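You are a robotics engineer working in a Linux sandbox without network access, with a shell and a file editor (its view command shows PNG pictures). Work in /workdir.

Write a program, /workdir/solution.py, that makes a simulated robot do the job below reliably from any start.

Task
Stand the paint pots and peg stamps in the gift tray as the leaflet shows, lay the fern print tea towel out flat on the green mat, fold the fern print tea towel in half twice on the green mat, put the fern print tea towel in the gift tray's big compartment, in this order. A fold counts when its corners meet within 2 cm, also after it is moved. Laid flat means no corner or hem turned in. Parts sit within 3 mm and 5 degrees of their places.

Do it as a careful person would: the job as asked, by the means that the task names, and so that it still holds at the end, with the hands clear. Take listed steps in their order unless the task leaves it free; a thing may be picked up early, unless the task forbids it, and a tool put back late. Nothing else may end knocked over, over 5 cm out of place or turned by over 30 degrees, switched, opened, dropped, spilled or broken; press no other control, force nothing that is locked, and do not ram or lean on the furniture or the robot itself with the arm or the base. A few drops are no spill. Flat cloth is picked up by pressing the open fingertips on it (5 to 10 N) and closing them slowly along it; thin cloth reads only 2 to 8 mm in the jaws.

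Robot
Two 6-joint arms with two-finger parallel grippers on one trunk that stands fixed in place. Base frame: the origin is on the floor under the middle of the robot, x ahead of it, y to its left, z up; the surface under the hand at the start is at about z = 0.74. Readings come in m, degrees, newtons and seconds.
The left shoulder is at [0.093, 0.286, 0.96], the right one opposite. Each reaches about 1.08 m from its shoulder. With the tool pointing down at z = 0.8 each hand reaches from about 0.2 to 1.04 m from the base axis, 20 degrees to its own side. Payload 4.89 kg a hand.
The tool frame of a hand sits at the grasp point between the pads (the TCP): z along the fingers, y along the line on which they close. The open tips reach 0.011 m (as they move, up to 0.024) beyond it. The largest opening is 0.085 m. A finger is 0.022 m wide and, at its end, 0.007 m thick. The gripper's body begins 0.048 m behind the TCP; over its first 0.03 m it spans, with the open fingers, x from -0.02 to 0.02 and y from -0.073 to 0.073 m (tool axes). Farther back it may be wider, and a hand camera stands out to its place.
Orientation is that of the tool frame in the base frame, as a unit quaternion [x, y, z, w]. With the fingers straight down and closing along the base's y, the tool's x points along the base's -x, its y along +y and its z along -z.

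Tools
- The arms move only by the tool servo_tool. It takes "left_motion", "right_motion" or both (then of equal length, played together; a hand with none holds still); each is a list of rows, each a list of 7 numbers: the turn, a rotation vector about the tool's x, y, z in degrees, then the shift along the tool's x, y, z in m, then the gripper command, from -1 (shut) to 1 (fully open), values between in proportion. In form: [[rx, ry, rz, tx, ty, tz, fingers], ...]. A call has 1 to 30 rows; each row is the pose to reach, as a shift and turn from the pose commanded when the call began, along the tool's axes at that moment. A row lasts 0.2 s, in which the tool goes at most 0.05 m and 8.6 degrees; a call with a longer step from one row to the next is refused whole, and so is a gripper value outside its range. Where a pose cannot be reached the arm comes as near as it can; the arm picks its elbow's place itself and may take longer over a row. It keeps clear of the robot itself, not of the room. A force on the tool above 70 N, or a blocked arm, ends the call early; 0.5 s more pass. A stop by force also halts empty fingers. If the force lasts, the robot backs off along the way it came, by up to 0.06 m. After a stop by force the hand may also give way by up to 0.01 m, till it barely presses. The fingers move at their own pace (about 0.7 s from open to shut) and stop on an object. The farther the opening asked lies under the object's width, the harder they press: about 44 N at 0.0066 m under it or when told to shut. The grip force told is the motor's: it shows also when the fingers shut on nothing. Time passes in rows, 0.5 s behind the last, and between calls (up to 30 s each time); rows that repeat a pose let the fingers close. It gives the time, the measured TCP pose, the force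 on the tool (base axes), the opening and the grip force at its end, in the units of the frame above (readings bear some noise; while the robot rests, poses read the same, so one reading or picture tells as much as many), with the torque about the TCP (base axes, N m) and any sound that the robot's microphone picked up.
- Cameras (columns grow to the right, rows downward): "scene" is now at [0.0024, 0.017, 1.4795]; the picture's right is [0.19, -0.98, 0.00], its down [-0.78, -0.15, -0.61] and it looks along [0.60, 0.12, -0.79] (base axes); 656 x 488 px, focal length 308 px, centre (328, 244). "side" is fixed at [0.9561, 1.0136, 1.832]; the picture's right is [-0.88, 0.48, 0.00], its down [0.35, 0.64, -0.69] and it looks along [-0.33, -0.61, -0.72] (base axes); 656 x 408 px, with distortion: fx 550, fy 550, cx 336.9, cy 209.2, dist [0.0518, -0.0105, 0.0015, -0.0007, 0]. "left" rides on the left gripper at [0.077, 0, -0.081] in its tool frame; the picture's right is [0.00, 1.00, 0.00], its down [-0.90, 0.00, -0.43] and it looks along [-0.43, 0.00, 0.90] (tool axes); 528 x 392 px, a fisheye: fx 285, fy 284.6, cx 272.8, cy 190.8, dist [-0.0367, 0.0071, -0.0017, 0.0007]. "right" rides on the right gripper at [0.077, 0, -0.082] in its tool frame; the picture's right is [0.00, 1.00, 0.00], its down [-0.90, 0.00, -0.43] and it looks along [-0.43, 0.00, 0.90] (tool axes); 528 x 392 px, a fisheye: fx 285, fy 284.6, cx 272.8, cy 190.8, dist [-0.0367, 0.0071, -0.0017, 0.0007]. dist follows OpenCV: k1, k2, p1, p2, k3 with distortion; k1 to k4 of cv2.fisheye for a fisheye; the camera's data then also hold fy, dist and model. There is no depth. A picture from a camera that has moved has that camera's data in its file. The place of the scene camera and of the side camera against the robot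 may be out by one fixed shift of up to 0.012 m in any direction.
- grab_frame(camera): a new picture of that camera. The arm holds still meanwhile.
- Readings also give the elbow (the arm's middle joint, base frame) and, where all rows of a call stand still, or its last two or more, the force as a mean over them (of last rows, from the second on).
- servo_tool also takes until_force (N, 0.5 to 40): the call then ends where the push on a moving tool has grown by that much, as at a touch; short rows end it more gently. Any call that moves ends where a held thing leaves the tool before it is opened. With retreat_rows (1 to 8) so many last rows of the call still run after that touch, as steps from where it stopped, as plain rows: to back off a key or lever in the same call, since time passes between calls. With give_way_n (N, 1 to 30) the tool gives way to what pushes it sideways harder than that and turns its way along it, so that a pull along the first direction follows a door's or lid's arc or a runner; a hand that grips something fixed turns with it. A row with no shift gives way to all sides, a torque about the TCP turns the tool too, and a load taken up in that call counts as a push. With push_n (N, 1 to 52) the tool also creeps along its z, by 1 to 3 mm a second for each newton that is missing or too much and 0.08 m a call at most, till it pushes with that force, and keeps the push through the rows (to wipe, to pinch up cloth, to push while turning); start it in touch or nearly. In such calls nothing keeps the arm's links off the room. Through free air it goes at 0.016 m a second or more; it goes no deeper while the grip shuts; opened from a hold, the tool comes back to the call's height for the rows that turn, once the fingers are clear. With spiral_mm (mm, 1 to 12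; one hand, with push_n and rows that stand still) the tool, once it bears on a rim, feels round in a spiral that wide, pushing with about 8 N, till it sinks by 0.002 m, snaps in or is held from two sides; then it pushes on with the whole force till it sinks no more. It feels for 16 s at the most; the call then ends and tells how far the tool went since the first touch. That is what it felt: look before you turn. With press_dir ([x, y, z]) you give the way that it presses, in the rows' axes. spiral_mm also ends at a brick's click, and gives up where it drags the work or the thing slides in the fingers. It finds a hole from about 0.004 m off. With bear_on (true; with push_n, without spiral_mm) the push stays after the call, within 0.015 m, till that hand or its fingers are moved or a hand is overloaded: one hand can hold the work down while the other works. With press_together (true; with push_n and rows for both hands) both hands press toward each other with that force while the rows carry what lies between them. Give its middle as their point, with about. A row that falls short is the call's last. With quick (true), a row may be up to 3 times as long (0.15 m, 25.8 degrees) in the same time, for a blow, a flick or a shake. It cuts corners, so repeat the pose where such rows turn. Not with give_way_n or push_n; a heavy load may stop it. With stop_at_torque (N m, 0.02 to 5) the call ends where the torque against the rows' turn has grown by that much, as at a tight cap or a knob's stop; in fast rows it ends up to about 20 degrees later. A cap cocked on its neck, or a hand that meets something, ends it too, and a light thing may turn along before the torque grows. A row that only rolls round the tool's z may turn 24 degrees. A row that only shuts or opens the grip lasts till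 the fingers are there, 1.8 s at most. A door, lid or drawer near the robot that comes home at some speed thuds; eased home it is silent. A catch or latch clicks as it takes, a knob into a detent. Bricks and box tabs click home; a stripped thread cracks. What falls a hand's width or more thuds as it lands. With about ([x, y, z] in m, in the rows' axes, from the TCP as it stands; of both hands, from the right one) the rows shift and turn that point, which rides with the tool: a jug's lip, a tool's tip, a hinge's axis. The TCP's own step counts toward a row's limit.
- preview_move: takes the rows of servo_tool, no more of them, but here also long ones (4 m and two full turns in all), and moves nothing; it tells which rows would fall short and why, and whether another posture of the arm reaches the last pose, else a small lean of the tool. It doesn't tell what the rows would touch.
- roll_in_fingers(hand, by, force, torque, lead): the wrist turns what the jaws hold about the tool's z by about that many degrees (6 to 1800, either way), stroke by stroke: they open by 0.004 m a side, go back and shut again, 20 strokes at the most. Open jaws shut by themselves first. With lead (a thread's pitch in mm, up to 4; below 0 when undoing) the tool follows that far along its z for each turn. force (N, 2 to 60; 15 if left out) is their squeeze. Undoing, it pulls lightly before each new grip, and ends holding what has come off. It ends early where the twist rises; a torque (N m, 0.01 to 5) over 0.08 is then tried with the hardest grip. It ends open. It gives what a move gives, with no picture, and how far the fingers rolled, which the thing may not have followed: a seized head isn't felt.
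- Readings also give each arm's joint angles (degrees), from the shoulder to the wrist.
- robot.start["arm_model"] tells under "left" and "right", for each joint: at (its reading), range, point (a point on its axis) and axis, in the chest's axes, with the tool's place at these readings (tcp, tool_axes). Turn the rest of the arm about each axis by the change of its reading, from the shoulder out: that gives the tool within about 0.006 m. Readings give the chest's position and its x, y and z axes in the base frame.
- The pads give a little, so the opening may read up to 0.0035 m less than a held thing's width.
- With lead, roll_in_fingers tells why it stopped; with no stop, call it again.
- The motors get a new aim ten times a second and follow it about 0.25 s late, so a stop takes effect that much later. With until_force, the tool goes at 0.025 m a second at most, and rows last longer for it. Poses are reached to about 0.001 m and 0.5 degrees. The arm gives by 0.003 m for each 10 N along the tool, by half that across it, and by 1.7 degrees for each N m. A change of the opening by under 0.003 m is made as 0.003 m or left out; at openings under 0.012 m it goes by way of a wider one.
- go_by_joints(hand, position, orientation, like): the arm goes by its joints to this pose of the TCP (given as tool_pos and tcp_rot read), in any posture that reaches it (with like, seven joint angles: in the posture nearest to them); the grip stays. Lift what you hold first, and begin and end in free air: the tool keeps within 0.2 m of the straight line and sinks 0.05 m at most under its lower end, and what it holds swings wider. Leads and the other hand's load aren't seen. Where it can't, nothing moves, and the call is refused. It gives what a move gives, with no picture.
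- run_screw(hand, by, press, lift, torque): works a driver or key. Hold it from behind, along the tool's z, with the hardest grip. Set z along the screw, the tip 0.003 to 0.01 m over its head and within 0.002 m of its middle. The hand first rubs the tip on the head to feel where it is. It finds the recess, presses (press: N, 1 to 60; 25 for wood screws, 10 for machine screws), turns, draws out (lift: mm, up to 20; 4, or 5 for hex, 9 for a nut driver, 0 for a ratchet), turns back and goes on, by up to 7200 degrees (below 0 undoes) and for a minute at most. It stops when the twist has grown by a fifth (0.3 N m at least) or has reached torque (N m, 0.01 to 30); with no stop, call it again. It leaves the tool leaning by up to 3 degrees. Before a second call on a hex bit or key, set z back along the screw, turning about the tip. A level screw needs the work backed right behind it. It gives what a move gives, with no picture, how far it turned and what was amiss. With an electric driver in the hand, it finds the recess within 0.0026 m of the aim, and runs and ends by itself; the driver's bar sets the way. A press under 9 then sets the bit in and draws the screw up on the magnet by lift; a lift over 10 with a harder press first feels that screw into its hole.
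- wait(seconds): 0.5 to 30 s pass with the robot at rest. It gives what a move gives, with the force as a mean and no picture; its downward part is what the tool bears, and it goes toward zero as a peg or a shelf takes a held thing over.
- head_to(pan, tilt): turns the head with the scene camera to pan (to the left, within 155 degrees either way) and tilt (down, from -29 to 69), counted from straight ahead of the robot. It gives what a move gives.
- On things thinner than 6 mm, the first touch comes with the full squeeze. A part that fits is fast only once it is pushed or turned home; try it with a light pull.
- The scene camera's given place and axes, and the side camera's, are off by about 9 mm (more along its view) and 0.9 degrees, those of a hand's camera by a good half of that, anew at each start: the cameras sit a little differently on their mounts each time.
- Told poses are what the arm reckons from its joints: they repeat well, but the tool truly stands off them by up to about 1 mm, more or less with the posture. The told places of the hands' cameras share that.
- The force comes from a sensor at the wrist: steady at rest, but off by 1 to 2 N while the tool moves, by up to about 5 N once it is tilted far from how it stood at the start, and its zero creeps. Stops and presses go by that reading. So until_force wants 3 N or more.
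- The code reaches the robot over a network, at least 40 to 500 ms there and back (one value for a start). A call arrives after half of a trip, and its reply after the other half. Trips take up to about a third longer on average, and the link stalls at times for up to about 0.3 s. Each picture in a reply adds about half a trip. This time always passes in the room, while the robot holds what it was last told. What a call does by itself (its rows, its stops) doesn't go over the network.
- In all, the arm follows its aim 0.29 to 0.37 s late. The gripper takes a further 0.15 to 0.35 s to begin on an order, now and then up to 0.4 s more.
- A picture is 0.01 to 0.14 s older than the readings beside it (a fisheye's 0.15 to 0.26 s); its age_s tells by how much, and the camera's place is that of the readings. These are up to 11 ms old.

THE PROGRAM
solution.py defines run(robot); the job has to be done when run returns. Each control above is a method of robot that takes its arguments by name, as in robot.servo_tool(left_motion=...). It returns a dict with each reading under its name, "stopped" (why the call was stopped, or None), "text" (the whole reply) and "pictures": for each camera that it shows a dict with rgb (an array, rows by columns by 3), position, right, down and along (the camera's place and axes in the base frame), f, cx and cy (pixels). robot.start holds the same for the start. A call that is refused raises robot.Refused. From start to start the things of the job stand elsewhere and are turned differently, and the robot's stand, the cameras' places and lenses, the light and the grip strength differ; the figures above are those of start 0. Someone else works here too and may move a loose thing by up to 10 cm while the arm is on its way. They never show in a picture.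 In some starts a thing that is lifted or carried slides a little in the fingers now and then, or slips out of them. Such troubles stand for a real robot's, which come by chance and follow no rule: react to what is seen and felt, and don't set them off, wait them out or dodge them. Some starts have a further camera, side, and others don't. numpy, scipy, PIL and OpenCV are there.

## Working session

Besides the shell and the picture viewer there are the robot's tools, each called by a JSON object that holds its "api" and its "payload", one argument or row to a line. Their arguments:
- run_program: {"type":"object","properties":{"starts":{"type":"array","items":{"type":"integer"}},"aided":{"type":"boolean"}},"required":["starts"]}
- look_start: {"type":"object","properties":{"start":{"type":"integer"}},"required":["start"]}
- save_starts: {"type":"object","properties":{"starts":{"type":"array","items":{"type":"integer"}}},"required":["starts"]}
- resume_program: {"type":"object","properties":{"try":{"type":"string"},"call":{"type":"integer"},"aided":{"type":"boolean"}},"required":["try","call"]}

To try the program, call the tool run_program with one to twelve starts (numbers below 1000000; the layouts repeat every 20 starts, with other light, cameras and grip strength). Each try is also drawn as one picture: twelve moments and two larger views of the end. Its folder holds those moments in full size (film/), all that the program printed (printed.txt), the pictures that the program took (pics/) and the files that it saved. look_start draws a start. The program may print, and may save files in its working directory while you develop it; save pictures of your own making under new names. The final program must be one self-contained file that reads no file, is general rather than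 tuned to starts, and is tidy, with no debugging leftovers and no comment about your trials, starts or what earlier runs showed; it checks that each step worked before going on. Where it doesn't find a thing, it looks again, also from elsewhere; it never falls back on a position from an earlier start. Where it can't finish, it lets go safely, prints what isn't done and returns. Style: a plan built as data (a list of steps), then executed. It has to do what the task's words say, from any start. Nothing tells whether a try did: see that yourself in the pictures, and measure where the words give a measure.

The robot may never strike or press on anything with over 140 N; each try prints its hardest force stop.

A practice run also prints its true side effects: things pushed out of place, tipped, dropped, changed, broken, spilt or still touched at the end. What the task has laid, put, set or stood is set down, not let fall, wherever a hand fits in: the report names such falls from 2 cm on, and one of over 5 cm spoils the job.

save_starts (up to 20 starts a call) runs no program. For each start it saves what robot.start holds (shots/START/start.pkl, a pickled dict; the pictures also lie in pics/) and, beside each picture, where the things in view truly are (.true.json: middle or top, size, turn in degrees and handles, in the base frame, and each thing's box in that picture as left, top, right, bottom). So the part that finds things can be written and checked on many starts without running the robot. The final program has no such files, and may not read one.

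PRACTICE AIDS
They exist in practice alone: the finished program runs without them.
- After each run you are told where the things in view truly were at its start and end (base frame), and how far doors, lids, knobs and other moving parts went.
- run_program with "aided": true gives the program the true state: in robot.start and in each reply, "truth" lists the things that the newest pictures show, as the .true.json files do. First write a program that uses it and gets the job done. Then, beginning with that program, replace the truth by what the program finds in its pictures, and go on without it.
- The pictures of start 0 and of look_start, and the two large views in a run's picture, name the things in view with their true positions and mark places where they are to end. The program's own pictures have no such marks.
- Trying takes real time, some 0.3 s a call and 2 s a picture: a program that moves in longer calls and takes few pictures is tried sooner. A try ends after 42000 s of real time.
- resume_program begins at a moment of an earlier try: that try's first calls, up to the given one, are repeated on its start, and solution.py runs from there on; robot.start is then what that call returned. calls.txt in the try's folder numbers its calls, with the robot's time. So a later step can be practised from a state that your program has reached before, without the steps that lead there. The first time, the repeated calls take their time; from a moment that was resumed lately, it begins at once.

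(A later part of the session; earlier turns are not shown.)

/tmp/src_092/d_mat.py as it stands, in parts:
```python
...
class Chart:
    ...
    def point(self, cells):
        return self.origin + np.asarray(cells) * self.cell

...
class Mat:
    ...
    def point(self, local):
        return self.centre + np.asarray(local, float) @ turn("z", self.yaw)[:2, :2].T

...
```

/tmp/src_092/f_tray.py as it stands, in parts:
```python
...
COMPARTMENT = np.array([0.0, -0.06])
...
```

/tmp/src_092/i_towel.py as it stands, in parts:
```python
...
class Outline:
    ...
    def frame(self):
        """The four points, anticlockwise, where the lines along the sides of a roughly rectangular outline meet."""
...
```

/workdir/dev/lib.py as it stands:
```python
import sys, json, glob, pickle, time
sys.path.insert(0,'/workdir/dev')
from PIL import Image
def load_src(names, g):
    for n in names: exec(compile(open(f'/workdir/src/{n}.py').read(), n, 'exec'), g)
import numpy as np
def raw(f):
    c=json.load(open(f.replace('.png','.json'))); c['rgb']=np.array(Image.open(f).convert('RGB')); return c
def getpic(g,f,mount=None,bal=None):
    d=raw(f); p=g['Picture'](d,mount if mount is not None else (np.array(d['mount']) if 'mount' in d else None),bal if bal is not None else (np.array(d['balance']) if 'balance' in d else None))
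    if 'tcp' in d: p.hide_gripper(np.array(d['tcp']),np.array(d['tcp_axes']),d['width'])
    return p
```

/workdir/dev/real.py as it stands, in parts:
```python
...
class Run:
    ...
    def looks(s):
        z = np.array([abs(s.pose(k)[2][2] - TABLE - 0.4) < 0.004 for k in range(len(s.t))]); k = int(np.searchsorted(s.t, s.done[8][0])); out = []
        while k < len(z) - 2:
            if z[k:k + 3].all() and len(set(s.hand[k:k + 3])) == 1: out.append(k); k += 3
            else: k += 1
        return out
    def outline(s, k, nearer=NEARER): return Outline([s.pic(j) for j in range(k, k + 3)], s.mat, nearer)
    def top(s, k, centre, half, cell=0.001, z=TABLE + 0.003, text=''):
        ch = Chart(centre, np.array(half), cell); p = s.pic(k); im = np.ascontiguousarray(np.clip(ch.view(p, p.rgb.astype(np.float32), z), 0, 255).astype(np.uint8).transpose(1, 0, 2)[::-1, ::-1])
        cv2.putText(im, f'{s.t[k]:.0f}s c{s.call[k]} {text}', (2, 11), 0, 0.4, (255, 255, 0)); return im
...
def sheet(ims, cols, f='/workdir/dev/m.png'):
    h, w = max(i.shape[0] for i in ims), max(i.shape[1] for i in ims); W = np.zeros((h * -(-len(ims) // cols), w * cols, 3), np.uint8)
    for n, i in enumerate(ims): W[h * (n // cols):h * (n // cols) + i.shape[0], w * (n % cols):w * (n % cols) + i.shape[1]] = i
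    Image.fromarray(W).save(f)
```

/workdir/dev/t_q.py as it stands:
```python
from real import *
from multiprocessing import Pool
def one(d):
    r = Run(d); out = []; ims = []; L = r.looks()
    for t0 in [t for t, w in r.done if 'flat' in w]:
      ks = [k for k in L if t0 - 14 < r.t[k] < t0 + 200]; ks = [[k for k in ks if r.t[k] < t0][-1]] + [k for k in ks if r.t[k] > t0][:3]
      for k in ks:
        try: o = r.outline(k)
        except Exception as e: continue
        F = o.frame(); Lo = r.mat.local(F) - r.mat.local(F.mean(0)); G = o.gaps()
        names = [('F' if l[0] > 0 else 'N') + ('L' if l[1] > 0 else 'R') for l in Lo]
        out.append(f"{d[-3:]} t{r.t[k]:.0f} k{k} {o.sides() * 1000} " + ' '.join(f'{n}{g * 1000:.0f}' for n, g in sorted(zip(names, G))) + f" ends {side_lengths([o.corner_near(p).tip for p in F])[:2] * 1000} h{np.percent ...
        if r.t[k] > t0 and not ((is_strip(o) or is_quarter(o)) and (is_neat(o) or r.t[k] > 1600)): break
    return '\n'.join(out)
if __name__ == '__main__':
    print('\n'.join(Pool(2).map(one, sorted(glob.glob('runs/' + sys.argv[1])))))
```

{"api": "run_program", "payload": {
  "starts": [213,204,219,211,201,207,209,210,212,216,218,208]
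}}

```text
start 213: the program ran to its end; ended at 839 s after 441 calls; force stops 0; side effects: none; picture: runs/092_start213/film.png
truly, at the start (base frame, m): gift tray middle [0.581, 0.391, 0.754], turned -178.0 degrees; teal fabric paint pot middle [0.615, -0.35, 0.771], turned -90.0 degrees; yellow fabric paint pot middle [0.467, -0.427, 0.771], turned -171.0 degrees; pink fabric paint pot middle [0.409, -0.327, 0.758], turned 93.0 degrees; blue fabric paint pot middle [0.634, -0.424, 0.771], turned -102.0 degrees; green peg stamp middle [0.553, -0.43, 0.771], turned 90.0 degrees; red peg stamp middle [0.68, -0.35, 0.771], turned 130.0 degrees; black peg stamp middle [0.553, -0.35, 0.771], turned 170.0 degrees; fern print tea towel middle [0.616, -0.076, 0.76], its own corners [[0.723, -0.03, 0.748], [0.658, -0.119, 0.741], [0.546, -0.162, 0.741], [0.553, 0.059, 0.741]], 24% lying open; green mat top [0.575, -0.03, 0.74], turned -90.0 degrees; gift tray's big compartment top [0.579, 0.451, 0.745], turned -178.0 degrees; small parts board middle [0.585, -0.39, 0.744], turned -90.0 degrees; gift set leaflet middle [0.901, -0.066, 0.873], turned -95.0 degrees
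truly, at the end (base frame, m): gift tray middle [0.581, 0.391, 0.754], turned -178.0 degrees; teal fabric paint pot middle [0.675, 0.271, 0.767], turned -90.0 degrees; yellow fabric paint pot middle [0.615, 0.268, 0.767], turned -171.0 degrees; pink fabric paint pot middle [0.556, 0.267, 0.767], turned 107.0 degrees; blue fabric paint pot middle [0.495, 0.264, 0.767], turned -101.0 degrees; green peg stamp middle [0.644, 0.329, 0.767], turned 91.0 degrees; red peg stamp middle [0.584, 0.327, 0.767], turned 130.0 degrees; black peg stamp middle [0.523, 0.325, 0.767], turned 170.0 degrees; fern print tea towel middle [0.574, 0.462, 0.749], its own corners [[0.475, 0.389, 0.746], [0.477, 0.387, 0.753], [0.475, 0.384, 0.751], [0.474, 0.382, 0.749]], 26% lying open; green mat top [0.575, -0.03, 0.74], turned -90.0 degrees; gift tray's big compartment top [0.579, 0.451, 0.745], turned -178.0 degrees; small parts board middle [0.585, -0.39, 0.744], turned -90.0 degrees
Done at 13 s: find the mat and the tray.
Done at 76 s: stand the teal pot in its hole.
Done at 124 s: stand the yellow pot in its hole.
Done at 197 s: stand the pink pot in its hole.
Done at 246 s: stand the blue pot in its hole.
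Done at 297 s: stand the green stamp in its hole.
Done at 346 s: stand the red stamp in its hole.
Done at 394 s: stand the black stamp in its hole.
Done at 396 s: check that every part sits in its hole.
Done at 650 s: lay the towel out flat on the mat.
Done at 711 s: fold the towel in half.
Done at 760 s: fold the towel in half again.
Done at 786 s: turn the towel's open end to the table's edge.
Done at 789 s: find the tray again.
Done at 837 s: put the towel in the big compartment.
Done at 839 s: take the hands away.
The job is done.

start 204: the program ran to its end; ended at 1074 s after 526 calls; force stops 0; side effects: none; picture: runs/092_start204/film.png
truly, at the start (base frame, m): gift tray middle [0.587, 0.496, 0.754], turned -75.0 degrees; teal fabric paint pot middle [0.572, -0.236, 0.771], turned -7.0 degrees; yellow fabric paint pot middle [0.462, -0.217, 0.771], turned -4.0 degrees; pink fabric paint pot middle [0.615, -0.414, 0.758], turned -3.0 degrees; blue fabric paint pot middle [0.68, -0.33, 0.771], turned -90.0 degrees; green peg stamp middle [0.564, -0.349, 0.771], turned -86.0 degrees; red peg stamp middle [0.68, -0.25, 0.771], turned 130.0 degrees; black peg stamp middle [0.611, -0.308, 0.771], turned -166.0 degrees; fern print tea towel middle [0.616, 0.024, 0.76], its own corners [[0.723, 0.07, 0.748], [0.658, -0.019, 0.741], [0.546, -0.062, 0.741], [0.553, 0.159, 0.741]], 24% lying open; green mat top [0.575, 0.07, 0.74], turned -90.0 degrees; gift tray's big compartment top [0.529, 0.48, 0.745], turned -75.0 degrees; small parts board middle [0.585, -0.29, 0.744], turned -90.0 degrees; gift set leaflet middle [0.93, 0.107, 0.873], turned -89.0 degrees
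truly, at the end (base frame, m): gift tray middle [0.587, 0.496, 0.754], turned -75.0 degrees; teal fabric paint pot middle [0.683, 0.616, 0.767], turned -8.0 degrees; yellow fabric paint pot middle [0.699, 0.558, 0.767], turned -36.0 degrees; pink fabric paint pot middle [0.715, 0.499, 0.767], turned 158.0 degrees; blue fabric paint pot middle [0.731, 0.441, 0.767], turned -120.0 degrees; green peg stamp middle [0.633, 0.571, 0.767], turned -83.0 degrees; red peg stamp middle [0.65, 0.512, 0.767], turned 88.0 degrees; black peg stamp middle [0.665, 0.454, 0.767], turned 147.0 degrees; fern print tea towel middle [0.535, 0.483, 0.75], its own corners [[0.44, 0.568, 0.746], [0.441, 0.567, 0.749], [0.443, 0.566, 0.756], [0.451, 0.57, 0.749]], 26% lying open; green mat top [0.575, 0.07, 0.74], turned -90.0 degrees; gift tray's big compartment top [0.529, 0.48, 0.745], turned -75.0 degrees; small parts board middle [0.585, -0.29, 0.744], turned -90.0 degrees
Done at 14 s: find the mat and the tray.
Done at 81 s: stand the teal pot in its hole.
Done at 134 s: stand the yellow pot in its hole.
Done at 206 s: stand the pink pot in its hole.
Done at 261 s: stand the blue pot in its hole.
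Done at 315 s: stand the green stamp in its hole.
Done at 370 s: stand the red stamp in its hole.
Done at 425 s: stand the black stamp in its hole.
Done at 428 s: check that every part sits in its hole.
Done at 870 s: lay the towel out flat on the mat.
Done at 935 s: fold the towel in half.
Done at 990 s: fold the towel in half again.
Done at 1017 s: turn the towel's open end to the table's edge.
Done at 1024 s: find the tray again.
Done at 1072 s: put the towel in the big compartment.
Done at 1074 s: take the hands away.
The job is done.

start 219: the program ran to its end; ended at 2489 s after 1341 calls; force stops 0; side effects: none; picture: runs/092_start219/film.png
truly, at the start (base frame, m): gift tray middle [0.719, 0.379, 0.754], turned 89.0 degrees; teal fabric paint pot middle [0.77, -0.436, 0.771], turned 86.0 degrees; yellow fabric paint pot middle [0.641, -0.414, 0.771], turned -130.0 degrees; pink fabric paint pot middle [0.644, -0.312, 0.771], turned -150.0 degrees; blue fabric paint pot middle [0.83, -0.43, 0.771], turned -90.0 degrees; green peg stamp middle [0.703, -0.43, 0.771], turned 90.0 degrees; red peg stamp middle [0.762, -0.351, 0.771], turned -149.0 degrees; black peg stamp middle [0.703, -0.35, 0.771], turned 170.0 degrees; fern print tea towel middle [0.766, -0.076, 0.76], its own corners [[0.873, -0.03, 0.748], [0.808, -0.119, 0.741], [0.696, -0.162, 0.741], [0.703, 0.059, 0.741]], 24% lying open; green mat top [0.725, -0.03, 0.74], turned -90.0 degrees; gift tray's big compartment top [0.779, 0.378, 0.745], turned 89.0 degrees; small parts board middle [0.735, -0.39, 0.744], turned -90.0 degrees
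truly, at the end (base frame, m): gift tray middle [0.719, 0.379, 0.754], turned 89.0 degrees; teal fabric paint pot middle [0.594, 0.291, 0.767], turned 85.0 degrees; yellow fabric paint pot middle [0.594, 0.351, 0.767], turned 148.0 degrees; pink fabric paint pot middle [0.596, 0.411, 0.767], turned 165.0 degrees; blue fabric paint pot middle [0.598, 0.471, 0.767], turned -135.0 degrees; green peg stamp middle [0.654, 0.32, 0.767], turned 90.0 degrees; red peg stamp middle [0.656, 0.379, 0.767], turned 151.0 degrees; black peg stamp middle [0.657, 0.441, 0.767], turned -58.0 degrees; fern print tea towel middle [0.788, 0.384, 0.75], its own corners [[0.728, 0.489, 0.746], [0.724, 0.483, 0.764], [0.718, 0.49, 0.752], [0.721, 0.49, 0.751]], 26% lying open; green mat top [0.725, -0.03, 0.74], turned -90.0 degrees; gift tray's big compartment top [0.779, 0.378, 0.745], turned 89.0 degrees; small parts board middle [0.735, -0.39, 0.744], turned -90.0 degrees
Done at 13 s: find the mat and the tray.
Done at 75 s: stand the teal pot in its hole.
the yellow pot didn't get there; looking again
Done at 182 s: stand the yellow pot in its hole.
Done at 233 s: stand the pink pot in its hole.
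Done at 280 s: stand the blue pot in its hole.
Done at 329 s: stand the green stamp in its hole.
Done at 381 s: stand the red stamp in its hole.
the black stamp is out of reach; looking again
Done at 460 s: stand the black stamp in its hole.
Done at 473 s: check that every part sits in its hole.
the towel isn't in the fingers; looking again
Done at 965 s: lay the towel out flat on the mat.
Couldn't fold the towel in half: the corners of the fold don't meet.
Done at 1362 s: lay the towel out flat on the mat.
Couldn't fold the towel in half: the corners of the fold don't meet.
the towel isn't where it was; looking again
Done at 1679 s: lay the towel out flat on the mat.
Couldn't fold the towel in half: the corners of the fold don't meet.
the towel isn't where it was; looking again
the towel isn't in the fingers; looking again
Done at 2282 s: lay the towel out flat on the mat.
Done at 2344 s: fold the towel in half.
Done at 2398 s: fold the towel in half again.
Done at 2423 s: turn the towel's open end to the table's edge.
Done at 2440 s: find the tray again.
Done at 2487 s: put the towel in the big compartment.
Done at 2489 s: take the hands away.
The job is done.

start 211: the program ran to its end; ended at 1049 s after 499 calls; force stops 0; side effects: none; picture: runs/092_start211/film.png
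truly, at the start (base frame, m): gift tray middle [0.735, 0.531, 0.754], turned -90.0 degrees; teal fabric paint pot middle [0.824, -0.255, 0.771], turned -98.0 degrees; yellow fabric paint pot middle [0.672, -0.213, 0.771], turned -126.0 degrees; pink fabric paint pot middle [0.56, -0.255, 0.758], turned -85.0 degrees; blue fabric paint pot middle [0.707, -0.297, 0.771], turned 85.0 degrees; green peg stamp middle [0.761, -0.305, 0.771], turned 65.0 degrees; red peg stamp middle [0.829, -0.349, 0.771], turned -16.0 degrees; black peg stamp middle [0.735, -0.358, 0.771], turned -67.0 degrees; fern print tea towel middle [0.766, 0.024, 0.76], its own corners [[0.873, 0.07, 0.748], [0.808, -0.019, 0.741], [0.696, -0.062, 0.741], [0.703, 0.159, 0.741]], 24% lying open; green mat top [0.725, 0.07, 0.74], turned -90.0 degrees; gift tray's big compartment top [0.675, 0.531, 0.745], turned -90.0 degrees; small parts board middle [0.735, -0.29, 0.744], turned -90.0 degrees
truly, at the end (base frame, m): gift tray middle [0.735, 0.531, 0.754], turned -90.0 degrees; teal fabric paint pot middle [0.86, 0.621, 0.767], turned -98.0 degrees; yellow fabric paint pot middle [0.859, 0.56, 0.767], turned -179.0 degrees; pink fabric paint pot middle [0.859, 0.501, 0.767], turned -133.0 degrees; blue fabric paint pot middle [0.859, 0.44, 0.767], turned -1.0 degrees; green peg stamp middle [0.8, 0.59, 0.767], turned 64.0 degrees; red peg stamp middle [0.799, 0.531, 0.767], turned -75.0 degrees; black peg stamp middle [0.799, 0.47, 0.767], turned -125.0 degrees; fern print tea towel middle [0.683, 0.537, 0.75], its own corners [[0.63, 0.648, 0.746], [0.618, 0.636, 0.753], [0.615, 0.639, 0.747], [0.616, 0.648, 0.746]], 26% lying open; green mat top [0.725, 0.07, 0.74], turned -90.0 degrees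; gift tray's big compartment top [0.675, 0.531, 0.745], turned -90.0 degrees; small parts board middle [0.735, -0.29, 0.744], turned -90.0 degrees
Done at 16 s: find the mat and the tray.
Done at 86 s: stand the teal pot in its hole.
Done at 143 s: stand the yellow pot in its hole.
Done at 231 s: stand the pink pot in its hole.
the blue pot didn't get there; looking again
Done at 312 s: stand the blue pot in its hole.
Done at 372 s: stand the green stamp in its hole.
Done at 429 s: stand the red stamp in its hole.
Done at 481 s: stand the black stamp in its hole.
Done at 485 s: check that every part sits in its hole.
the fingers didn't get hold of the towel; looking again
the fingers didn't get hold of the towel; looking again
Done at 836 s: lay the towel out flat on the mat.
Done at 902 s: fold the towel in half.
Done at 960 s: fold the towel in half again.
Done at 987 s: turn the towel's open end to the table's edge.
Done at 991 s: find the tray again.
Done at 1047 s: put the towel in the big compartment.
Done at 1049 s: take the hands away.
The job is done.

start 201: the program ran to its end; ended at 2515 s after 1214 calls; force stops 0; side effects: none; picture: runs/092_start201/film.png
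truly, at the start (base frame, m): gift tray middle [0.741, 0.354, 0.754], turned -82.0 degrees; teal fabric paint pot middle [0.872, -0.479, 0.771], turned -79.0 degrees; yellow fabric paint pot middle [0.606, -0.507, 0.758], turned 84.0 degrees; pink fabric paint pot middle [0.614, -0.401, 0.758], turned -90.0 degrees; blue fabric paint pot middle [0.802, -0.499, 0.771], turned 179.0 degrees; green peg stamp middle [0.753, -0.48, 0.771], turned 90.0 degrees; red peg stamp middle [0.877, -0.412, 0.771], turned -120.0 degrees; black peg stamp middle [0.776, -0.392, 0.771], turned -137.0 degrees; fern print tea towel middle [0.816, -0.126, 0.76], its own corners [[0.923, -0.08, 0.748], [0.858, -0.169, 0.741], [0.746, -0.212, 0.741], [0.753, 0.009, 0.741]], 24% lying open; green mat top [0.775, -0.08, 0.74], turned -90.0 degrees; gift tray's big compartment top [0.682, 0.346, 0.745], turned -82.0 degrees; small parts board middle [0.785, -0.44, 0.744], turned -90.0 degrees
truly, at the end (base frame, m): gift tray middle [0.741, 0.354, 0.754], turned -82.0 degrees; teal fabric paint pot middle [0.853, 0.461, 0.767], turned -81.0 degrees; yellow fabric paint pot middle [0.861, 0.4, 0.767], turned 141.0 degrees; pink fabric paint pot middle [0.869, 0.341, 0.767], turned -77.0 degrees; blue fabric paint pot middle [0.877, 0.281, 0.767], turned 133.0 degrees; green peg stamp middle [0.798, 0.422, 0.767], turned 90.0 degrees; red peg stamp middle [0.805, 0.363, 0.767], turned -150.0 degrees; black peg stamp middle [0.813, 0.303, 0.767], turned -167.0 degrees; fern print tea towel middle [0.692, 0.35, 0.75], its own corners [[0.609, 0.444, 0.746], [0.611, 0.444, 0.748], [0.612, 0.447, 0.758], [0.663, 0.408, 0.746]], 25% lying open; green mat top [0.775, -0.08, 0.74], turned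 -90.0 degrees; gift tray's big compartment top [0.682, 0.346, 0.745], turned -82.0 degrees; small parts board middle [0.785, -0.44, 0.744], turned -90.0 degrees
Done at 14 s: find the mat and the tray.
Done at 79 s: stand the teal pot in its hole.
Done at 168 s: stand the yellow pot in its hole.
Done at 241 s: stand the pink pot in its hole.
Done at 294 s: stand the blue pot in its hole.
Done at 346 s: stand the green stamp in its hole.
Done at 397 s: stand the red stamp in its hole.
Done at 447 s: stand the black stamp in its hole.
Done at 452 s: check that every part sits in its hole.
the towel isn't in the fingers; looking again
the fingers didn't get hold of the towel; looking again
Done at 1133 s: lay the towel out flat on the mat.
Done at 1201 s: fold the towel in half.
Couldn't fold the towel in half again: the corners of the fold don't meet.
the fingers didn't get hold of the towel; looking again
a hand didn't get there with the towel; looking again
Done at 2308 s: lay the towel out flat on the mat.
Done at 2374 s: fold the towel in half.
Done at 2430 s: fold the towel in half again.
Done at 2458 s: turn the towel's open end to the table's edge.
Done at 2464 s: find the tray again.
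Done at 2513 s: put the towel in the big compartment.
Done at 2515 s: take the hands away.
The job is done.

start 207: the program ran to its end; ended at 2563 s after 1232 calls; force stops 0; side effects: none; picture: runs/092_start207/film.png
truly, at the start (base frame, m): gift tray middle [0.734, 0.566, 0.754], turned 127.0 degrees; teal fabric paint pot middle [0.715, -0.302, 0.771], turned -99.0 degrees; yellow fabric paint pot middle [0.58, -0.334, 0.771], turned -135.0 degrees; pink fabric paint pot middle [0.577, -0.232, 0.771], turned -84.0 degrees; blue fabric paint pot middle [0.761, -0.367, 0.771], turned 17.0 degrees; green peg stamp middle [0.657, -0.354, 0.771], turned -16.0 degrees; red peg stamp middle [0.761, -0.235, 0.771], turned -138.0 degrees; black peg stamp middle [0.656, -0.263, 0.771], turned 1.0 degrees; fern print tea towel middle [0.668, 0.006, 0.758], its own corners [[0.771, 0.07, 0.753], [0.707, -0.028, 0.741], [0.635, -0.099, 0.741], [0.66, 0.118, 0.765]], 26% lying open; green mat top [0.675, 0.07, 0.74], turned -90.0 degrees; gift tray's big compartment top [0.782, 0.601, 0.745], turned 127.0 degrees; small parts board middle [0.685, -0.29, 0.744], turned -90.0 degrees
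truly, at the end (base frame, m): gift tray middle [0.734, 0.566, 0.754], turned 127.0 degrees; teal fabric paint pot middle [0.69, 0.419, 0.767], turned -100.0 degrees; yellow fabric paint pot middle [0.653, 0.468, 0.767], turned -150.0 degrees; pink fabric paint pot middle [0.617, 0.516, 0.767], turned -98.0 degrees; blue fabric paint pot middle [0.581, 0.564, 0.767], turned 2.0 degrees; green peg stamp middle [0.719, 0.48, 0.767], turned -13.0 degrees; red peg stamp middle [0.684, 0.528, 0.767], turned -137.0 degrees; black peg stamp middle [0.647, 0.576, 0.767], turned 1.0 degrees; fern print tea towel middle [0.787, 0.607, 0.751], its own corners [[0.663, 0.648, 0.751], [0.668, 0.65, 0.746], [0.681, 0.663, 0.75], [0.682, 0.635, 0.765]], 26% lying open; green mat top [0.675, 0.07, 0.74], turned -90.0 degrees; gift tray's big compartment top [0.783, 0.602, 0.745], turned 127.0 degrees; small parts board middle [0.685, -0.29, 0.744], turned -90.0 degrees
Done at 15 s: find the mat and the tray.
Done at 78 s: stand the teal pot in its hole.
Done at 132 s: stand the yellow pot in its hole.
Done at 183 s: stand the pink pot in its hole.
Done at 238 s: stand the blue pot in its hole.
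Done at 295 s: stand the green stamp in its hole.
Done at 353 s: stand the red stamp in its hole.
Done at 407 s: stand the black stamp in its hole.
Done at 409 s: check that every part sits in its hole.
the towel isn't in the fingers; looking again
the fingers didn't get hold of the towel; looking again
Done at 1288 s: lay the towel out flat on the mat.
Couldn't fold the towel in half: the corners of the fold don't meet.
the towel isn't where it was; looking again
Done at 1800 s: lay the towel out flat on the mat.
Couldn't fold the towel in half: the corners of the fold don't meet.
Done at 2346 s: lay the towel out flat on the mat.
Done at 2413 s: fold the towel in half.
Done at 2472 s: fold the towel in half again.
Done at 2500 s: turn the towel's open end to the table's edge.
Done at 2507 s: find the tray again.
Done at 2560 s: put the towel in the big compartment.
Done at 2563 s: take the hands away.
The job is done.

start 209: the program ran to its end; ended at 989 s after 486 calls; force stops 0; side effects: none; picture: runs/092_start209/film.png
truly, at the start (base frame, m): gift tray middle [0.792, 0.438, 0.754], turned -167.0 degrees; teal fabric paint pot middle [0.762, -0.37, 0.771], turned -98.0 degrees; yellow fabric paint pot middle [0.628, -0.432, 0.771], turned -98.0 degrees; pink fabric paint pot middle [0.652, -0.273, 0.758], turned 174.0 degrees; blue fabric paint pot middle [0.816, -0.458, 0.771], turned -98.0 degrees; green peg stamp middle [0.742, -0.459, 0.771], turned 49.0 degrees; red peg stamp middle [0.827, -0.378, 0.771], turned 122.0 degrees; black peg stamp middle [0.701, -0.361, 0.771], turned 162.0 degrees; fern print tea towel middle [0.766, -0.076, 0.76], its own corners [[0.873, -0.03, 0.748], [0.808, -0.119, 0.741], [0.696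, -0.162, 0.741], [0.703, 0.059, 0.741]], 24% lying open; green mat top [0.725, -0.03, 0.74], turned -90.0 degrees; gift tray's big compartment top [0.779, 0.497, 0.745], turned -167.0 degrees
truly, at the end (base frame, m): gift tray middle [0.793, 0.438, 0.754], turned -167.0 degrees; teal fabric paint pot middle [0.909, 0.337, 0.767], turned -101.0 degrees; yellow fabric paint pot middle [0.85, 0.325, 0.767], turned -99.0 degrees; pink fabric paint pot middle [0.791, 0.311, 0.767], turned 134.0 degrees; blue fabric paint pot middle [0.733, 0.298, 0.767], turned -99.0 degrees; green peg stamp middle [0.866, 0.39, 0.767], turned 12.0 degrees; red peg stamp middle [0.808, 0.376, 0.767], turned 103.0 degrees; black peg stamp middle [0.749, 0.363, 0.767], turned 96.0 degrees; fern print tea towel middle [0.779, 0.505, 0.749], its own corners [[0.696, 0.422, 0.746], [0.689, 0.418, 0.753], [0.69, 0.408, 0.75], [0.695, 0.416, 0.748]], 26% lying open; green mat top [0.725, -0.03, 0.74], turned -90.0 degrees; gift tray's big compartment top [0.78, 0.497, 0.745], turned -167.0 degrees; small parts board middle [0.727, -0.405, 0.744], turned -98.0 degrees
Done at 15 s: find the mat and the tray.
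Done at 80 s: stand the teal pot in its hole.
Done at 139 s: stand the yellow pot in its hole.
Done at 209 s: stand the pink pot in its hole.
the blue pot didn't get there; looking again
Done at 283 s: stand the blue pot in its hole.
Done at 343 s: stand the green stamp in its hole.
Done at 404 s: stand the red stamp in its hole.
the black stamp didn't get there; looking again
Done at 505 s: stand the black stamp in its hole.
Done at 507 s: check that every part sits in its hole.
Done at 777 s: lay the towel out flat on the mat.
Done at 845 s: fold the towel in half.
Done at 896 s: fold the towel in half again.
Done at 924 s: turn the towel's open end to the table's edge.
Done at 928 s: find the tray again.
Done at 986 s: put the towel in the big compartment.
Done at 989 s: take the hands away.
The job is done.

start 210: the program ran to its end; ended at 1070 s after 545 calls; force stops 0; side effects: none; picture: runs/092_start210/film.png
truly, at the start (base frame, m): gift tray middle [0.739, 0.5, 0.754], turned 75.0 degrees; teal fabric paint pot middle [0.663, -0.291, 0.771], turned -103.0 degrees; yellow fabric paint pot middle [0.514, -0.197, 0.758], turned -167.0 degrees; pink fabric paint pot middle [0.456, -0.307, 0.758], turned 104.0 degrees; blue fabric paint pot middle [0.722, -0.367, 0.771], turned -60.0 degrees; green peg stamp middle [0.61, -0.352, 0.771], turned 98.0 degrees; red peg stamp middle [0.729, -0.295, 0.771], turned -90.0 degrees; black peg stamp middle [0.6, -0.272, 0.771], turned 178.0 degrees; fern print tea towel middle [0.666, 0.024, 0.76], its own corners [[0.773, 0.07, 0.748], [0.708, -0.019, 0.741], [0.596, -0.062, 0.741], [0.603, 0.159, 0.741]], 24% lying open; green mat top [0.625, 0.07, 0.74], turned -90.0 degrees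; gift tray's big compartment top [0.797, 0.485, 0.745], turned 75.0 degrees; small parts board middle [0.637, -0.308, 0.744], turned -82.0 degrees
truly, at the end (base frame, m): gift tray middle [0.739, 0.5, 0.754], turned 75.0 degrees; teal fabric paint pot middle [0.596, 0.445, 0.767], turned -100.0 degrees; yellow fabric paint pot middle [0.611, 0.504, 0.767], turned -37.0 degrees; pink fabric paint pot middle [0.627, 0.561, 0.767], turned 125.0 degrees; blue fabric paint pot middle [0.643, 0.62, 0.767], turned -30.0 degrees; green peg stamp middle [0.661, 0.458, 0.767], turned 98.0 degrees; red peg stamp middle [0.677, 0.517, 0.767], turned -45.0 degrees; black peg stamp middle [0.692, 0.574, 0.767], turned -137.0 degrees; fern print tea towel middle [0.808, 0.484, 0.749], its own corners [[0.77, 0.602, 0.75], [0.772, 0.606, 0.752], [0.777, 0.602, 0.756], [0.776, 0.602, 0.746]], 24% lying open; green mat top [0.625, 0.07, 0.74], turned -90.0 degrees; gift tray's big compartment top [0.797, 0.485, 0.745], turned 75.0 degrees; small parts board middle [0.637, -0.308, 0.744], turned -82.0 degrees
Done at 14 s: find the mat and the tray.
Done at 72 s: stand the teal pot in its hole.
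the yellow pot didn't get there; looking again
Done at 171 s: stand the yellow pot in its hole.
Done at 242 s: stand the pink pot in its hole.
Done at 296 s: stand the blue pot in its hole.
Done at 350 s: stand the green stamp in its hole.
Done at 408 s: stand the red stamp in its hole.
Done at 462 s: stand the black stamp in its hole.
Done at 465 s: check that every part sits in its hole.
the fingers didn't get hold of the towel; looking again
Done at 869 s: lay the towel out flat on the mat.
Done at 933 s: fold the towel in half.
Done at 980 s: fold the towel in half again.
Done at 1007 s: turn the towel's open end to the table's edge.
Done at 1020 s: find the tray again.
Done at 1067 s: put the towel in the big compartment.
Done at 1070 s: take the hands away.
The job is done.

start 212: the program ran to its end; ended at 965 s after 440 calls; force stops 0; side effects: none; picture: runs/092_start212/film.png
truly, at the start (base frame, m): gift tray middle [0.718, 0.428, 0.754], turned -72.0 degrees; teal fabric paint pot middle [0.705, -0.341, 0.771], turned -172.0 degrees; yellow fabric paint pot middle [0.58, -0.443, 0.771], turned 87.0 degrees; pink fabric paint pot middle [0.573, -0.315, 0.771], turned 14.0 degrees; blue fabric paint pot middle [0.774, -0.351, 0.771], turned -33.0 degrees; green peg stamp middle [0.65, -0.383, 0.771], turned 15.0 degrees; red peg stamp middle [0.653, -0.459, 0.771], turned -174.0 degrees; black peg stamp middle [0.717, -0.433, 0.771], turned 82.0 degrees; fern print tea towel middle [0.716, -0.076, 0.76], its own corners [[0.823, -0.03, 0.748], [0.758, -0.119, 0.741], [0.646, -0.162, 0.741], [0.653, 0.059, 0.741]], 24% lying open; green mat top [0.675, -0.03, 0.74], turned -90.0 degrees; gift tray's big compartment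 top [0.661, 0.409, 0.745], turned -72.0 degrees; small parts board middle [0.685, -0.39, 0.744], turned -90.0 degrees
truly, at the end (base frame, m): gift tray middle [0.719, 0.428, 0.754], turned -72.0 degrees; teal fabric paint pot middle [0.81, 0.552, 0.767], turned -172.0 degrees; yellow fabric paint pot middle [0.829, 0.495, 0.767], turned 67.0 degrees; pink fabric paint pot middle [0.847, 0.437, 0.767], turned -17.0 degrees; blue fabric paint pot middle [0.865, 0.381, 0.767], turned -62.0 degrees; green peg stamp middle [0.762, 0.505, 0.767], turned 15.0 degrees; red peg stamp middle [0.781, 0.447, 0.767], turned 142.0 degrees; black peg stamp middle [0.799, 0.39, 0.767], turned 37.0 degrees; fern print tea towel middle [0.669, 0.413, 0.749], its own corners [[0.579, 0.495, 0.746], [0.575, 0.491, 0.751], [0.569, 0.493, 0.749], [0.571, 0.494, 0.747]], 26% lying open; green mat top [0.675, -0.03, 0.74], turned -90.0 degrees; gift tray's big compartment top [0.662, 0.409, 0.745], turned -72.0 degrees; small parts board middle [0.685, -0.39, 0.744], turned -90.0 degrees
Done at 16 s: find the mat and the tray.
Done at 88 s: stand the teal pot in its hole.
Done at 152 s: stand the yellow pot in its hole.
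Done at 216 s: stand the pink pot in its hole.
Done at 276 s: stand the blue pot in its hole.
Done at 337 s: stand the green stamp in its hole.
Done at 402 s: stand the red stamp in its hole.
Done at 458 s: stand the black stamp in its hole.
Done at 461 s: check that every part sits in its hole.
Done at 751 s: lay the towel out flat on the mat.
Done at 823 s: fold the towel in half.
Done at 878 s: fold the towel in half again.
Done at 906 s: turn the towel's open end to the table's edge.
Done at 910 s: find the tray again.
Done at 962 s: put the towel in the big compartment.
Done at 964 s: take the hands away.
The job is done.

start 216: the program ran to its end; ended at 1248 s after 678 calls; force stops 0; side effects: none; picture: runs/092_start216/film.png
truly, at the start (base frame, m): gift tray middle [0.744, 0.445, 0.754], turned 140.0 degrees; teal fabric paint pot middle [0.715, -0.35, 0.771], turned -90.0 degrees; yellow fabric paint pot middle [0.624, -0.426, 0.771], turned -98.0 degrees; pink fabric paint pot middle [0.509, -0.315, 0.758], turned 94.0 degrees; blue fabric paint pot middle [0.753, -0.445, 0.771], turned -170.0 degrees; green peg stamp middle [0.693, -0.436, 0.771], turned 154.0 degrees; red peg stamp middle [0.78, -0.35, 0.771], turned 130.0 degrees; black peg stamp middle [0.654, -0.334, 0.771], turned 167.0 degrees; fern print tea towel middle [0.716, -0.076, 0.76], its own corners [[0.823, -0.03, 0.748], [0.758, -0.119, 0.741], [0.646, -0.162, 0.741], [0.653, 0.059, 0.741]], 24% lying open; green mat top [0.675, -0.03, 0.74], turned -90.0 degrees; gift tray's big compartment top [0.783, 0.491, 0.745], turned 140.0 degrees
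truly, at the end (base frame, m): gift tray middle [0.744, 0.445, 0.754], turned 140.0 degrees; teal fabric paint pot middle [0.735, 0.292, 0.767], turned -90.0 degrees; yellow fabric paint pot middle [0.689, 0.331, 0.767], turned -98.0 degrees; pink fabric paint pot middle [0.641, 0.369, 0.767], turned 45.0 degrees; blue fabric paint pot middle [0.596, 0.408, 0.767], turned -170.0 degrees; green peg stamp middle [0.751, 0.357, 0.767], turned 139.0 degrees; red peg stamp middle [0.704, 0.396, 0.767], turned 115.0 degrees; black peg stamp middle [0.657, 0.435, 0.767], turned 153.0 degrees; fern print tea towel middle [0.784, 0.498, 0.749], its own corners [[0.664, 0.518, 0.746], [0.663, 0.509, 0.749], [0.66, 0.51, 0.746], [0.66, 0.514, 0.747]], 26% lying open; green mat top [0.675, -0.03, 0.74], turned -90.0 degrees; gift tray's big compartment top [0.783, 0.491, 0.745], turned 140.0 degrees; small parts board middle [0.685, -0.39, 0.744], turned -90.0 degrees
Done at 13 s: find the mat and the tray.
Done at 72 s: stand the teal pot in its hole.
Done at 120 s: stand the yellow pot in its hole.
Done at 185 s: stand the pink pot in its hole.
Done at 237 s: stand the blue pot in its hole.
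Done at 288 s: stand the green stamp in its hole.
Done at 342 s: stand the red stamp in its hole.
Done at 399 s: stand the black stamp in its hole.
Done at 400 s: check that every part sits in its hole.
the towel isn't in the fingers; looking again
Done at 1061 s: lay the towel out flat on the mat.
Done at 1124 s: fold the towel in half.
Done at 1168 s: fold the towel in half again.
Done at 1194 s: turn the towel's open end to the table's edge.
Done at 1198 s: find the tray again.
Done at 1246 s: put the towel in the big compartment.
Done at 1248 s: take the hands away.
The job is done.

start 218: the program ran to its end; ended at 903 s after 461 calls; force stops 0; side effects: none; picture: runs/092_start218/film.png
truly, at the start (base frame, m): gift tray middle [0.708, 0.361, 0.754], turned -85.0 degrees; teal fabric paint pot middle [0.715, -0.4, 0.771], turned -90.0 degrees; yellow fabric paint pot middle [0.598, -0.47, 0.771], turned -37.0 degrees; pink fabric paint pot middle [0.511, -0.397, 0.758], turned -92.0 degrees; blue fabric paint pot middle [0.718, -0.452, 0.771], turned 87.0 degrees; green peg stamp middle [0.691, -0.508, 0.771], turned -92.0 degrees; red peg stamp middle [0.78, -0.4, 0.771], turned 130.0 degrees; black peg stamp middle [0.653, -0.4, 0.771], turned 170.0 degrees; fern print tea towel middle [0.67, -0.129, 0.759], its own corners [[0.783, -0.068, 0.755], [0.721, -0.168, 0.741], [0.631, -0.229, 0.741], [0.614, -0.003, 0.741]], 26% lying open; green mat top [0.675, -0.08, 0.74], turned -90.0 degrees; gift tray's big compartment top [0.648, 0.356, 0.745], turned -85.0 degrees; small parts board middle [0.685, -0.44, 0.744], turned -90.0 degrees
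truly, at the end (base frame, m): gift tray middle [0.709, 0.361, 0.754], turned -86.0 degrees; teal fabric paint pot middle [0.826, 0.461, 0.767], turned -94.0 degrees; yellow fabric paint pot middle [0.83, 0.401, 0.767], turned -89.0 degrees; pink fabric paint pot middle [0.835, 0.34, 0.767], turned -135.0 degrees; blue fabric paint pot middle [0.84, 0.281, 0.767], turned 41.0 degrees; green peg stamp middle [0.769, 0.426, 0.767], turned -92.0 degrees; red peg stamp middle [0.773, 0.366, 0.767], turned 104.0 degrees; black peg stamp middle [0.778, 0.305, 0.767], turned 141.0 degrees; fern print tea towel middle [0.655, 0.359, 0.749], its own corners [[0.583, 0.455, 0.746], [0.582, 0.455, 0.754], [0.579, 0.461, 0.751], [0.576, 0.455, 0.746]], 26% lying open; green mat top [0.675, -0.08, 0.74], turned -90.0 degrees; gift tray's big compartment top [0.649, 0.356, 0.745], turned -86.0 degrees; small parts board middle [0.685, -0.44, 0.744], turned -90.0 degrees
Done at 13 s: find the mat and the tray.
Done at 73 s: stand the teal pot in its hole.
Done at 126 s: stand the yellow pot in its hole.
Done at 195 s: stand the pink pot in its hole.
Done at 244 s: stand the blue pot in its hole.
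Done at 300 s: stand the green stamp in its hole.
Done at 352 s: stand the red stamp in its hole.
Done at 414 s: stand the black stamp in its hole.
Done at 416 s: check that every part sits in its hole.
the fingers didn't get hold of the towel; looking again
Done at 706 s: lay the towel out flat on the mat.
Done at 770 s: fold the towel in half.
Done at 824 s: fold the towel in half again.
Done at 850 s: turn the towel's open end to the table's edge.
Done at 854 s: find the tray again.
Done at 901 s: put the towel in the big compartment.
Done at 903 s: take the hands away.
The job is done.

start 208: the program ran to its end; ended at 1494 s after 752 calls; force stops 0; side effects: none; picture: runs/092_start208/film.png
truly, at the start (base frame, m): gift tray middle [0.841, 0.408, 0.754], turned 87.0 degrees; teal fabric paint pot middle [0.815, -0.35, 0.771], turned -90.0 degrees; yellow fabric paint pot middle [0.676, -0.521, 0.758], turned 177.0 degrees; pink fabric paint pot middle [0.611, -0.338, 0.758], turned -92.0 degrees; blue fabric paint pot middle [0.848, -0.469, 0.771], turned 28.0 degrees; green peg stamp middle [0.789, -0.444, 0.771], turned 111.0 degrees; red peg stamp middle [0.88, -0.35, 0.771], turned 130.0 degrees; black peg stamp middle [0.748, -0.339, 0.771], turned 160.0 degrees; fern print tea towel middle [0.756, -0.104, 0.759], its own corners [[0.861, -0.022, 0.758], [0.814, -0.134, 0.741], [0.706, -0.188, 0.741], [0.668, 0.026, 0.741]], 31% lying open; green mat top [0.775, -0.03, 0.74], turned -90.0 degrees; gift tray's big compartment top [0.901, 0.405, 0.745], turned 87.0 degrees; small parts board middle [0.785, -0.39, 0.744], turned -90.0 degrees
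truly, at the end (base frame, m): gift tray middle [0.841, 0.407, 0.754], turned 87.0 degrees; teal fabric paint pot middle [0.714, 0.323, 0.767], turned -90.0 degrees; yellow fabric paint pot middle [0.716, 0.383, 0.767], turned 152.0 degrees; pink fabric paint pot middle [0.719, 0.443, 0.767], turned -144.0 degrees; blue fabric paint pot middle [0.721, 0.504, 0.767], turned -17.0 degrees; green peg stamp middle [0.775, 0.351, 0.767], turned 103.0 degrees; red peg stamp middle [0.778, 0.41, 0.767], turned 70.0 degrees; black peg stamp middle [0.78, 0.469, 0.767], turned 98.0 degrees; fern print tea towel middle [0.908, 0.404, 0.749], its own corners [[0.849, 0.506, 0.746], [0.846, 0.515, 0.757], [0.843, 0.515, 0.756], [0.845, 0.51, 0.746]], 26% lying open; green mat top [0.775, -0.03, 0.74], turned -90.0 degrees; gift tray's big compartment top [0.901, 0.405, 0.745], turned 87.0 degrees; small parts board middle [0.785, -0.39, 0.744], turned -90.0 degrees
Done at 13 s: find the mat and the tray.
Done at 73 s: stand the teal pot in its hole.
Done at 147 s: stand the yellow pot in its hole.
the pink pot didn't get there; looking again
Done at 272 s: stand the pink pot in its hole.
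Done at 328 s: stand the blue pot in its hole.
Done at 396 s: stand the green stamp in its hole.
Done at 448 s: stand the red stamp in its hole.
Done at 498 s: stand the black stamp in its hole.
Done at 500 s: check that every part sits in its hole.
the towel isn't in the fingers; looking again
the towel isn't in the fingers; looking again
the towel isn't where it was; looking again
Done at 1292 s: lay the towel out flat on the mat.
Done at 1355 s: fold the towel in half.
Done at 1404 s: fold the towel in half again.
Done at 1429 s: turn the towel's open end to the table's edge.
Done at 1444 s: find the tray again.
Done at 1492 s: put the towel in the big compartment.
Done at 1494 s: take the hands away.
The job is done.
```

```bash
cd /workdir; for d in runs/092_*; do echo $d $(tail -1 $d/calls.txt) $(stat -c %y $d/printed.txt | cut -c12-19); done; nproc; (for n in 201 207 219 211 213 204 209 210 212 216 218 208; do python dev/t_q.py "092_start$n" > /tmp/q_$n.txt & done; wait); for n in 201 207 219 211 213 204 209 210 212 216 218 208; do cat /tmp/q_$n.txt; done | cut -c1-110
```

```text
runs/092_start201 1214 2514.6 s servo_tool 06:17:51
runs/092_start204 526 1074.2 s servo_tool 04:19:53
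runs/092_start207 1232 2562.8 s servo_tool 06:16:06
runs/092_start208 752 1493.9 s servo_tool 04:48:44
runs/092_start209 486 989.2 s servo_tool 04:11:30
runs/092_start210 545 1070.0 s servo_tool 04:19:04
runs/092_start211 499 1049.2 s servo_tool 04:15:09
runs/092_start212 440 964.4 s servo_tool 04:10:45
runs/092_start213 441 839.3 s servo_tool 04:07:52
runs/092_start216 678 1248.4 s servo_tool 04:25:53
runs/092_start218 461 903.4 s servo_tool 04:10:18
runs/092_start219 1341 2489.3 s servo_tool 06:02:44
2
201 t1128 k122 [290. 297. 434. 436.] FL5 FR1 NL2 NR2 ends [295. 298.] h10 n
201 t1197 k127 [133. 135. 418. 439.] FL1 FR2 NL8 NR2 ends [125. 140.] h39 Sn
201 t1249 k132 [140. 154. 205. 230.] FL5 FR15 NL9 NR1 ends [139. 159.] h16 Q
201 t2303 k239 [289. 296. 435. 439.] FL10 FR3 NL4 NR3 ends [290. 296.] h14 n
201 t2370 k244 [144. 149. 425. 435.] FL4 FR7 NL5 NR1 ends [133. 144.] h16 Sn
201 t2426 k249 [149. 152. 216. 217.] FL2 FR3 NL2 NR4 ends [151. 152.] h19 Qn
201 t2469 k255 [145. 155. 209. 224.] FL3 FR8 NL2 NR4 ends [150. 154.] h16 Qn
207 t1284 k131 [294. 296. 433. 437.] FL6 FR4 NL3 NR2 ends [300. 300.] h5 n
207 t1352 k136 [133. 151. 431. 440.] FL4 FR7 NL5 NR4 ends [124. 147.] h13 S
207 t1795 k187 [295. 298. 435. 437.] FL3 FR4 NL5 NR2 ends [297. 299.] h6 n
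207 t1863 k192 [137. 152. 419. 442.] FL9 FR3 NL2 NR11 ends [131. 143.] h15 S
207 t1873 k195 [137. 152. 420. 444.] FL9 FR4 NL2 NR11 ends [127. 141.] h15 S
207 t1881 k198 [132. 157. 380. 400.] FL13 FR1 NL1 NR5 ends [143. 147.] h13 
207 t2341 k246 [295. 298. 432. 437.] FL3 FR3 NL3 NR1 ends [297. 301.] h5 n
207 t2409 k251 [143. 152. 421. 435.] FL4 FR4 NL3 NR2 ends [146. 149.] h12 Sn
207 t2467 k256 [148. 150. 216. 219.] FL2 FR4 NL6 NR3 ends [154. 155.] h19 Qn
207 t2512 k262 [138. 158. 215. 225.] FL4 FR7 NL8 NR1 ends [152. 157.] h14 Q
219 t961 k117 [294. 297. 437. 439.] FL3 FR3 NL3 NR3 ends [299. 301.] h5 n
219 t1022 k122 [133. 153. 433. 440.] FL2 FR1 NL3 NR1 ends [127. 151.] h11 S
219 t1358 k164 [295. 295. 435. 436.] FL2 FR2 NL4 NR5 ends [296. 297.] h9 n
219 t1419 k169 [131. 154. 426. 442.] FL6 FR5 NL2 NR4 ends [135. 147.] h11 S
219 t1675 k207 [291. 296. 435. 438.] FL3 FR2 NL3 NR2 ends [296. 298.] h6 n
219 t1737 k212 [137. 149. 430. 447.] FL4 FR4 NL2 NR2 ends [136. 143.] h14 S
219 t1745 k215 [137. 149. 433. 444.] FL5 FR3 NL2 NR1 ends [135. 147.] h13 S
219 t1751 k218 [139. 149. 368. 379.] FL3 FR2 NL2 NR1 ends [139. 144.] h13 n
219 t2278 k276 [292. 295. 435. 437.] FL5 FR2 NL4 NR2 ends [298. 298.] h6 n
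219 t2340 k281 [137. 151. 426. 448.] FL5 FR3 NL1 NR3 ends [137. 148.] h11 S
219 t2394 k286 [145. 153. 217. 217.] FL2 FR3 NL6 NR4 ends [149. 155.] h12 Qn
219 t2444 k296 [147. 152. 218. 219.] FL3 FR6 NL3 NR3 ends [149. 155.] h11 Qn
211 t832 k94 [295. 295. 434. 439.] FL4 FR4 NL2 NR4 ends [297. 298.] h7 n
211 t898 k99 [146. 147. 428. 442.] FL2 FR2 NL4 NR2 ends [144. 148.] h16 Sn
211 t954 k104 [153. 154. 220. 222.] FL2 FR4 NL4 NR4 ends [154. 154.] h11 Qn
211 t996 k109 [150. 154. 209. 213.] FL4 FR3 NL1 NR4 ends [149. 154.] h14 Qn
213 t646 k76 [295. 296. 437. 438.] FL0 FR1 NL2 NR2 ends [298. 303.] h5 n
213 t707 k81 [149. 150. 425. 427.] FL3 FR1 NL1 NR1 ends [150. 151.] h21 Sn
213 t755 k86 [152. 153. 220. 222.] FL2 FR5 NL4 NR4 ends [152. 154.] h9 Qn
213 t792 k91 [151. 153. 212. 214.] FL4 FR4 NL4 NR1 ends [153. 154.] h11 Qn
204 t866 k92 [293. 299. 438. 438.] FL2 FR3 NL2 NR3 ends [298. 302.] h4 n
204 t931 k97 [143. 145. 434. 438.] FL7 FR5 NL6 NR1 ends [141. 145.] h15 Sn
204 t986 k102 [151. 154. 218. 220.] FL3 FR5 NL6 NR4 ends [153. 153.] h18 Qn
204 t1028 k108 [150. 150. 214. 215.] FL4 FR5 NL2 NR10 ends [137. 152.] h18 Qn
209 t772 k87 [296. 296. 436. 440.] FL2 FR4 NL4 NR2 ends [298. 303.] h6 n
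209 t841 k92 [148. 149. 437. 442.] FL9 FR1 NL1 NR3 ends [138. 151.] h15 Sn
209 t892 k97 [154. 157. 218. 223.] FL1 FR8 NL5 NR4 ends [153. 156.] h15 Qn
209 t932 k102 [153. 154. 215. 219.] FL3 FR5 NL7 NR0 ends [151. 155.] h15 Qn
210 t864 k97 [292. 298. 435. 438.] FL3 FR3 NL2 NR3 ends [300. 301.] h4 n
210 t928 k102 [137. 139. 428. 442.] FL4 FR2 NL3 NR9 ends [120. 136.] h10 Sn
210 t976 k107 [139. 140. 218. 221.] FL4 FR3 NL4 NR5 ends [139. 139.] h13 Qn
210 t1024 k115 [138. 139. 213. 215.] FL5 FR4 NL0 NR6 ends [137. 140.] h15 Qn
212 t746 k77 [294. 298. 437. 438.] FL0 FR5 NL2 NR1 ends [298. 302.] h3 n
212 t817 k82 [146. 149. 434. 435.] FL5 FR1 NL1 NR1 ends [148. 150.] h12 Sn
212 t873 k87 [152. 152. 221. 221.] FL2 FR3 NL5 NR4 ends [153. 154.] h10 Qn
212 t915 k92 [150. 152. 217. 217.] FL3 FR4 NL5 NR3 ends [152. 153.] h13 Qn
216 t1057 k136 [290. 298. 436. 437.] FL3 FR4 NL1 NR2 ends [301. 301.] h4 n
216 t1120 k141 [146. 152. 425. 432.] FL4 FR0 NL1 NR4 ends [148. 150.] h11 Sn
216 t1164 k146 [151. 153. 217. 219.] FL2 FR3 NL4 NR4 ends [151. 157.] h15 Qn
216 t1202 k151 [151. 152. 213. 216.] FL4 FR3 NL8 NR5 ends [151. 152.] h11 Qn
218 t702 k83 [293. 295. 434. 439.] FL4 FR9 NL2 NR3 ends [294. 299.] h6 n
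218 t766 k88 [150. 150. 436. 438.] FL6 FR3 NL6 NR1 ends [149. 151.] h8 Sn
218 t820 k93 [153. 153. 220. 221.] FL4 FR3 NL5 NR4 ends [154. 154.] h14 Qn
218 t858 k98 [151. 153. 216. 216.] FL3 FR5 NL5 NR4 ends [154. 155.] h13 Qn
208 t1288 k144 [296. 297. 434. 437.] FL1 FR5 NL3 NR1 ends [298. 302.] h8 n
208 t1352 k149 [144. 150. 435. 440.] FL8 FR3 NL3 NR3 ends [147. 152.] h15 Sn
208 t1400 k154 [150. 153. 220. 221.] FL1 FR2 NL2 NR4 ends [151. 151.] h16 Qn
208 t1448 k163 [148. 155. 219. 219.] FL4 FR6 NL4 NR2 ends [146. 155.] h15 Qn
```

```bash
cd /workdir; cat > dev/t_201.py <<'EOF'
from real import *
ims = []
for n, ks in ((201, (239, 241, 244, 246, 249, 251, 252, 255, 257, -1)), (207, (256, 259, 262, 264, -1))):
    r = Run(f'runs/092_start{n}'); L = r.looks(); print(L[-6:], len(r.t))
    for i, k in enumerate(ks):
        big = n == 201 and 0 < k < 249
        c = r.outline(max(j for j in L if j <= k)).frame().mean(0) if k > 0 else r.tray.point(COMPARTMENT)
        ims.append(r.top(k, c, (0.24, 0.24) if big else (0.14, 0.14), 0.0014 if big else 0.00082, text=f'{n} k{k}'))
sheet(ims, 5)
EOF
python dev/t_201.py
```

```text
[229, 234, 239, 244, 249, 255] 259
[236, 241, 246, 251, 256, 262] 266
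```

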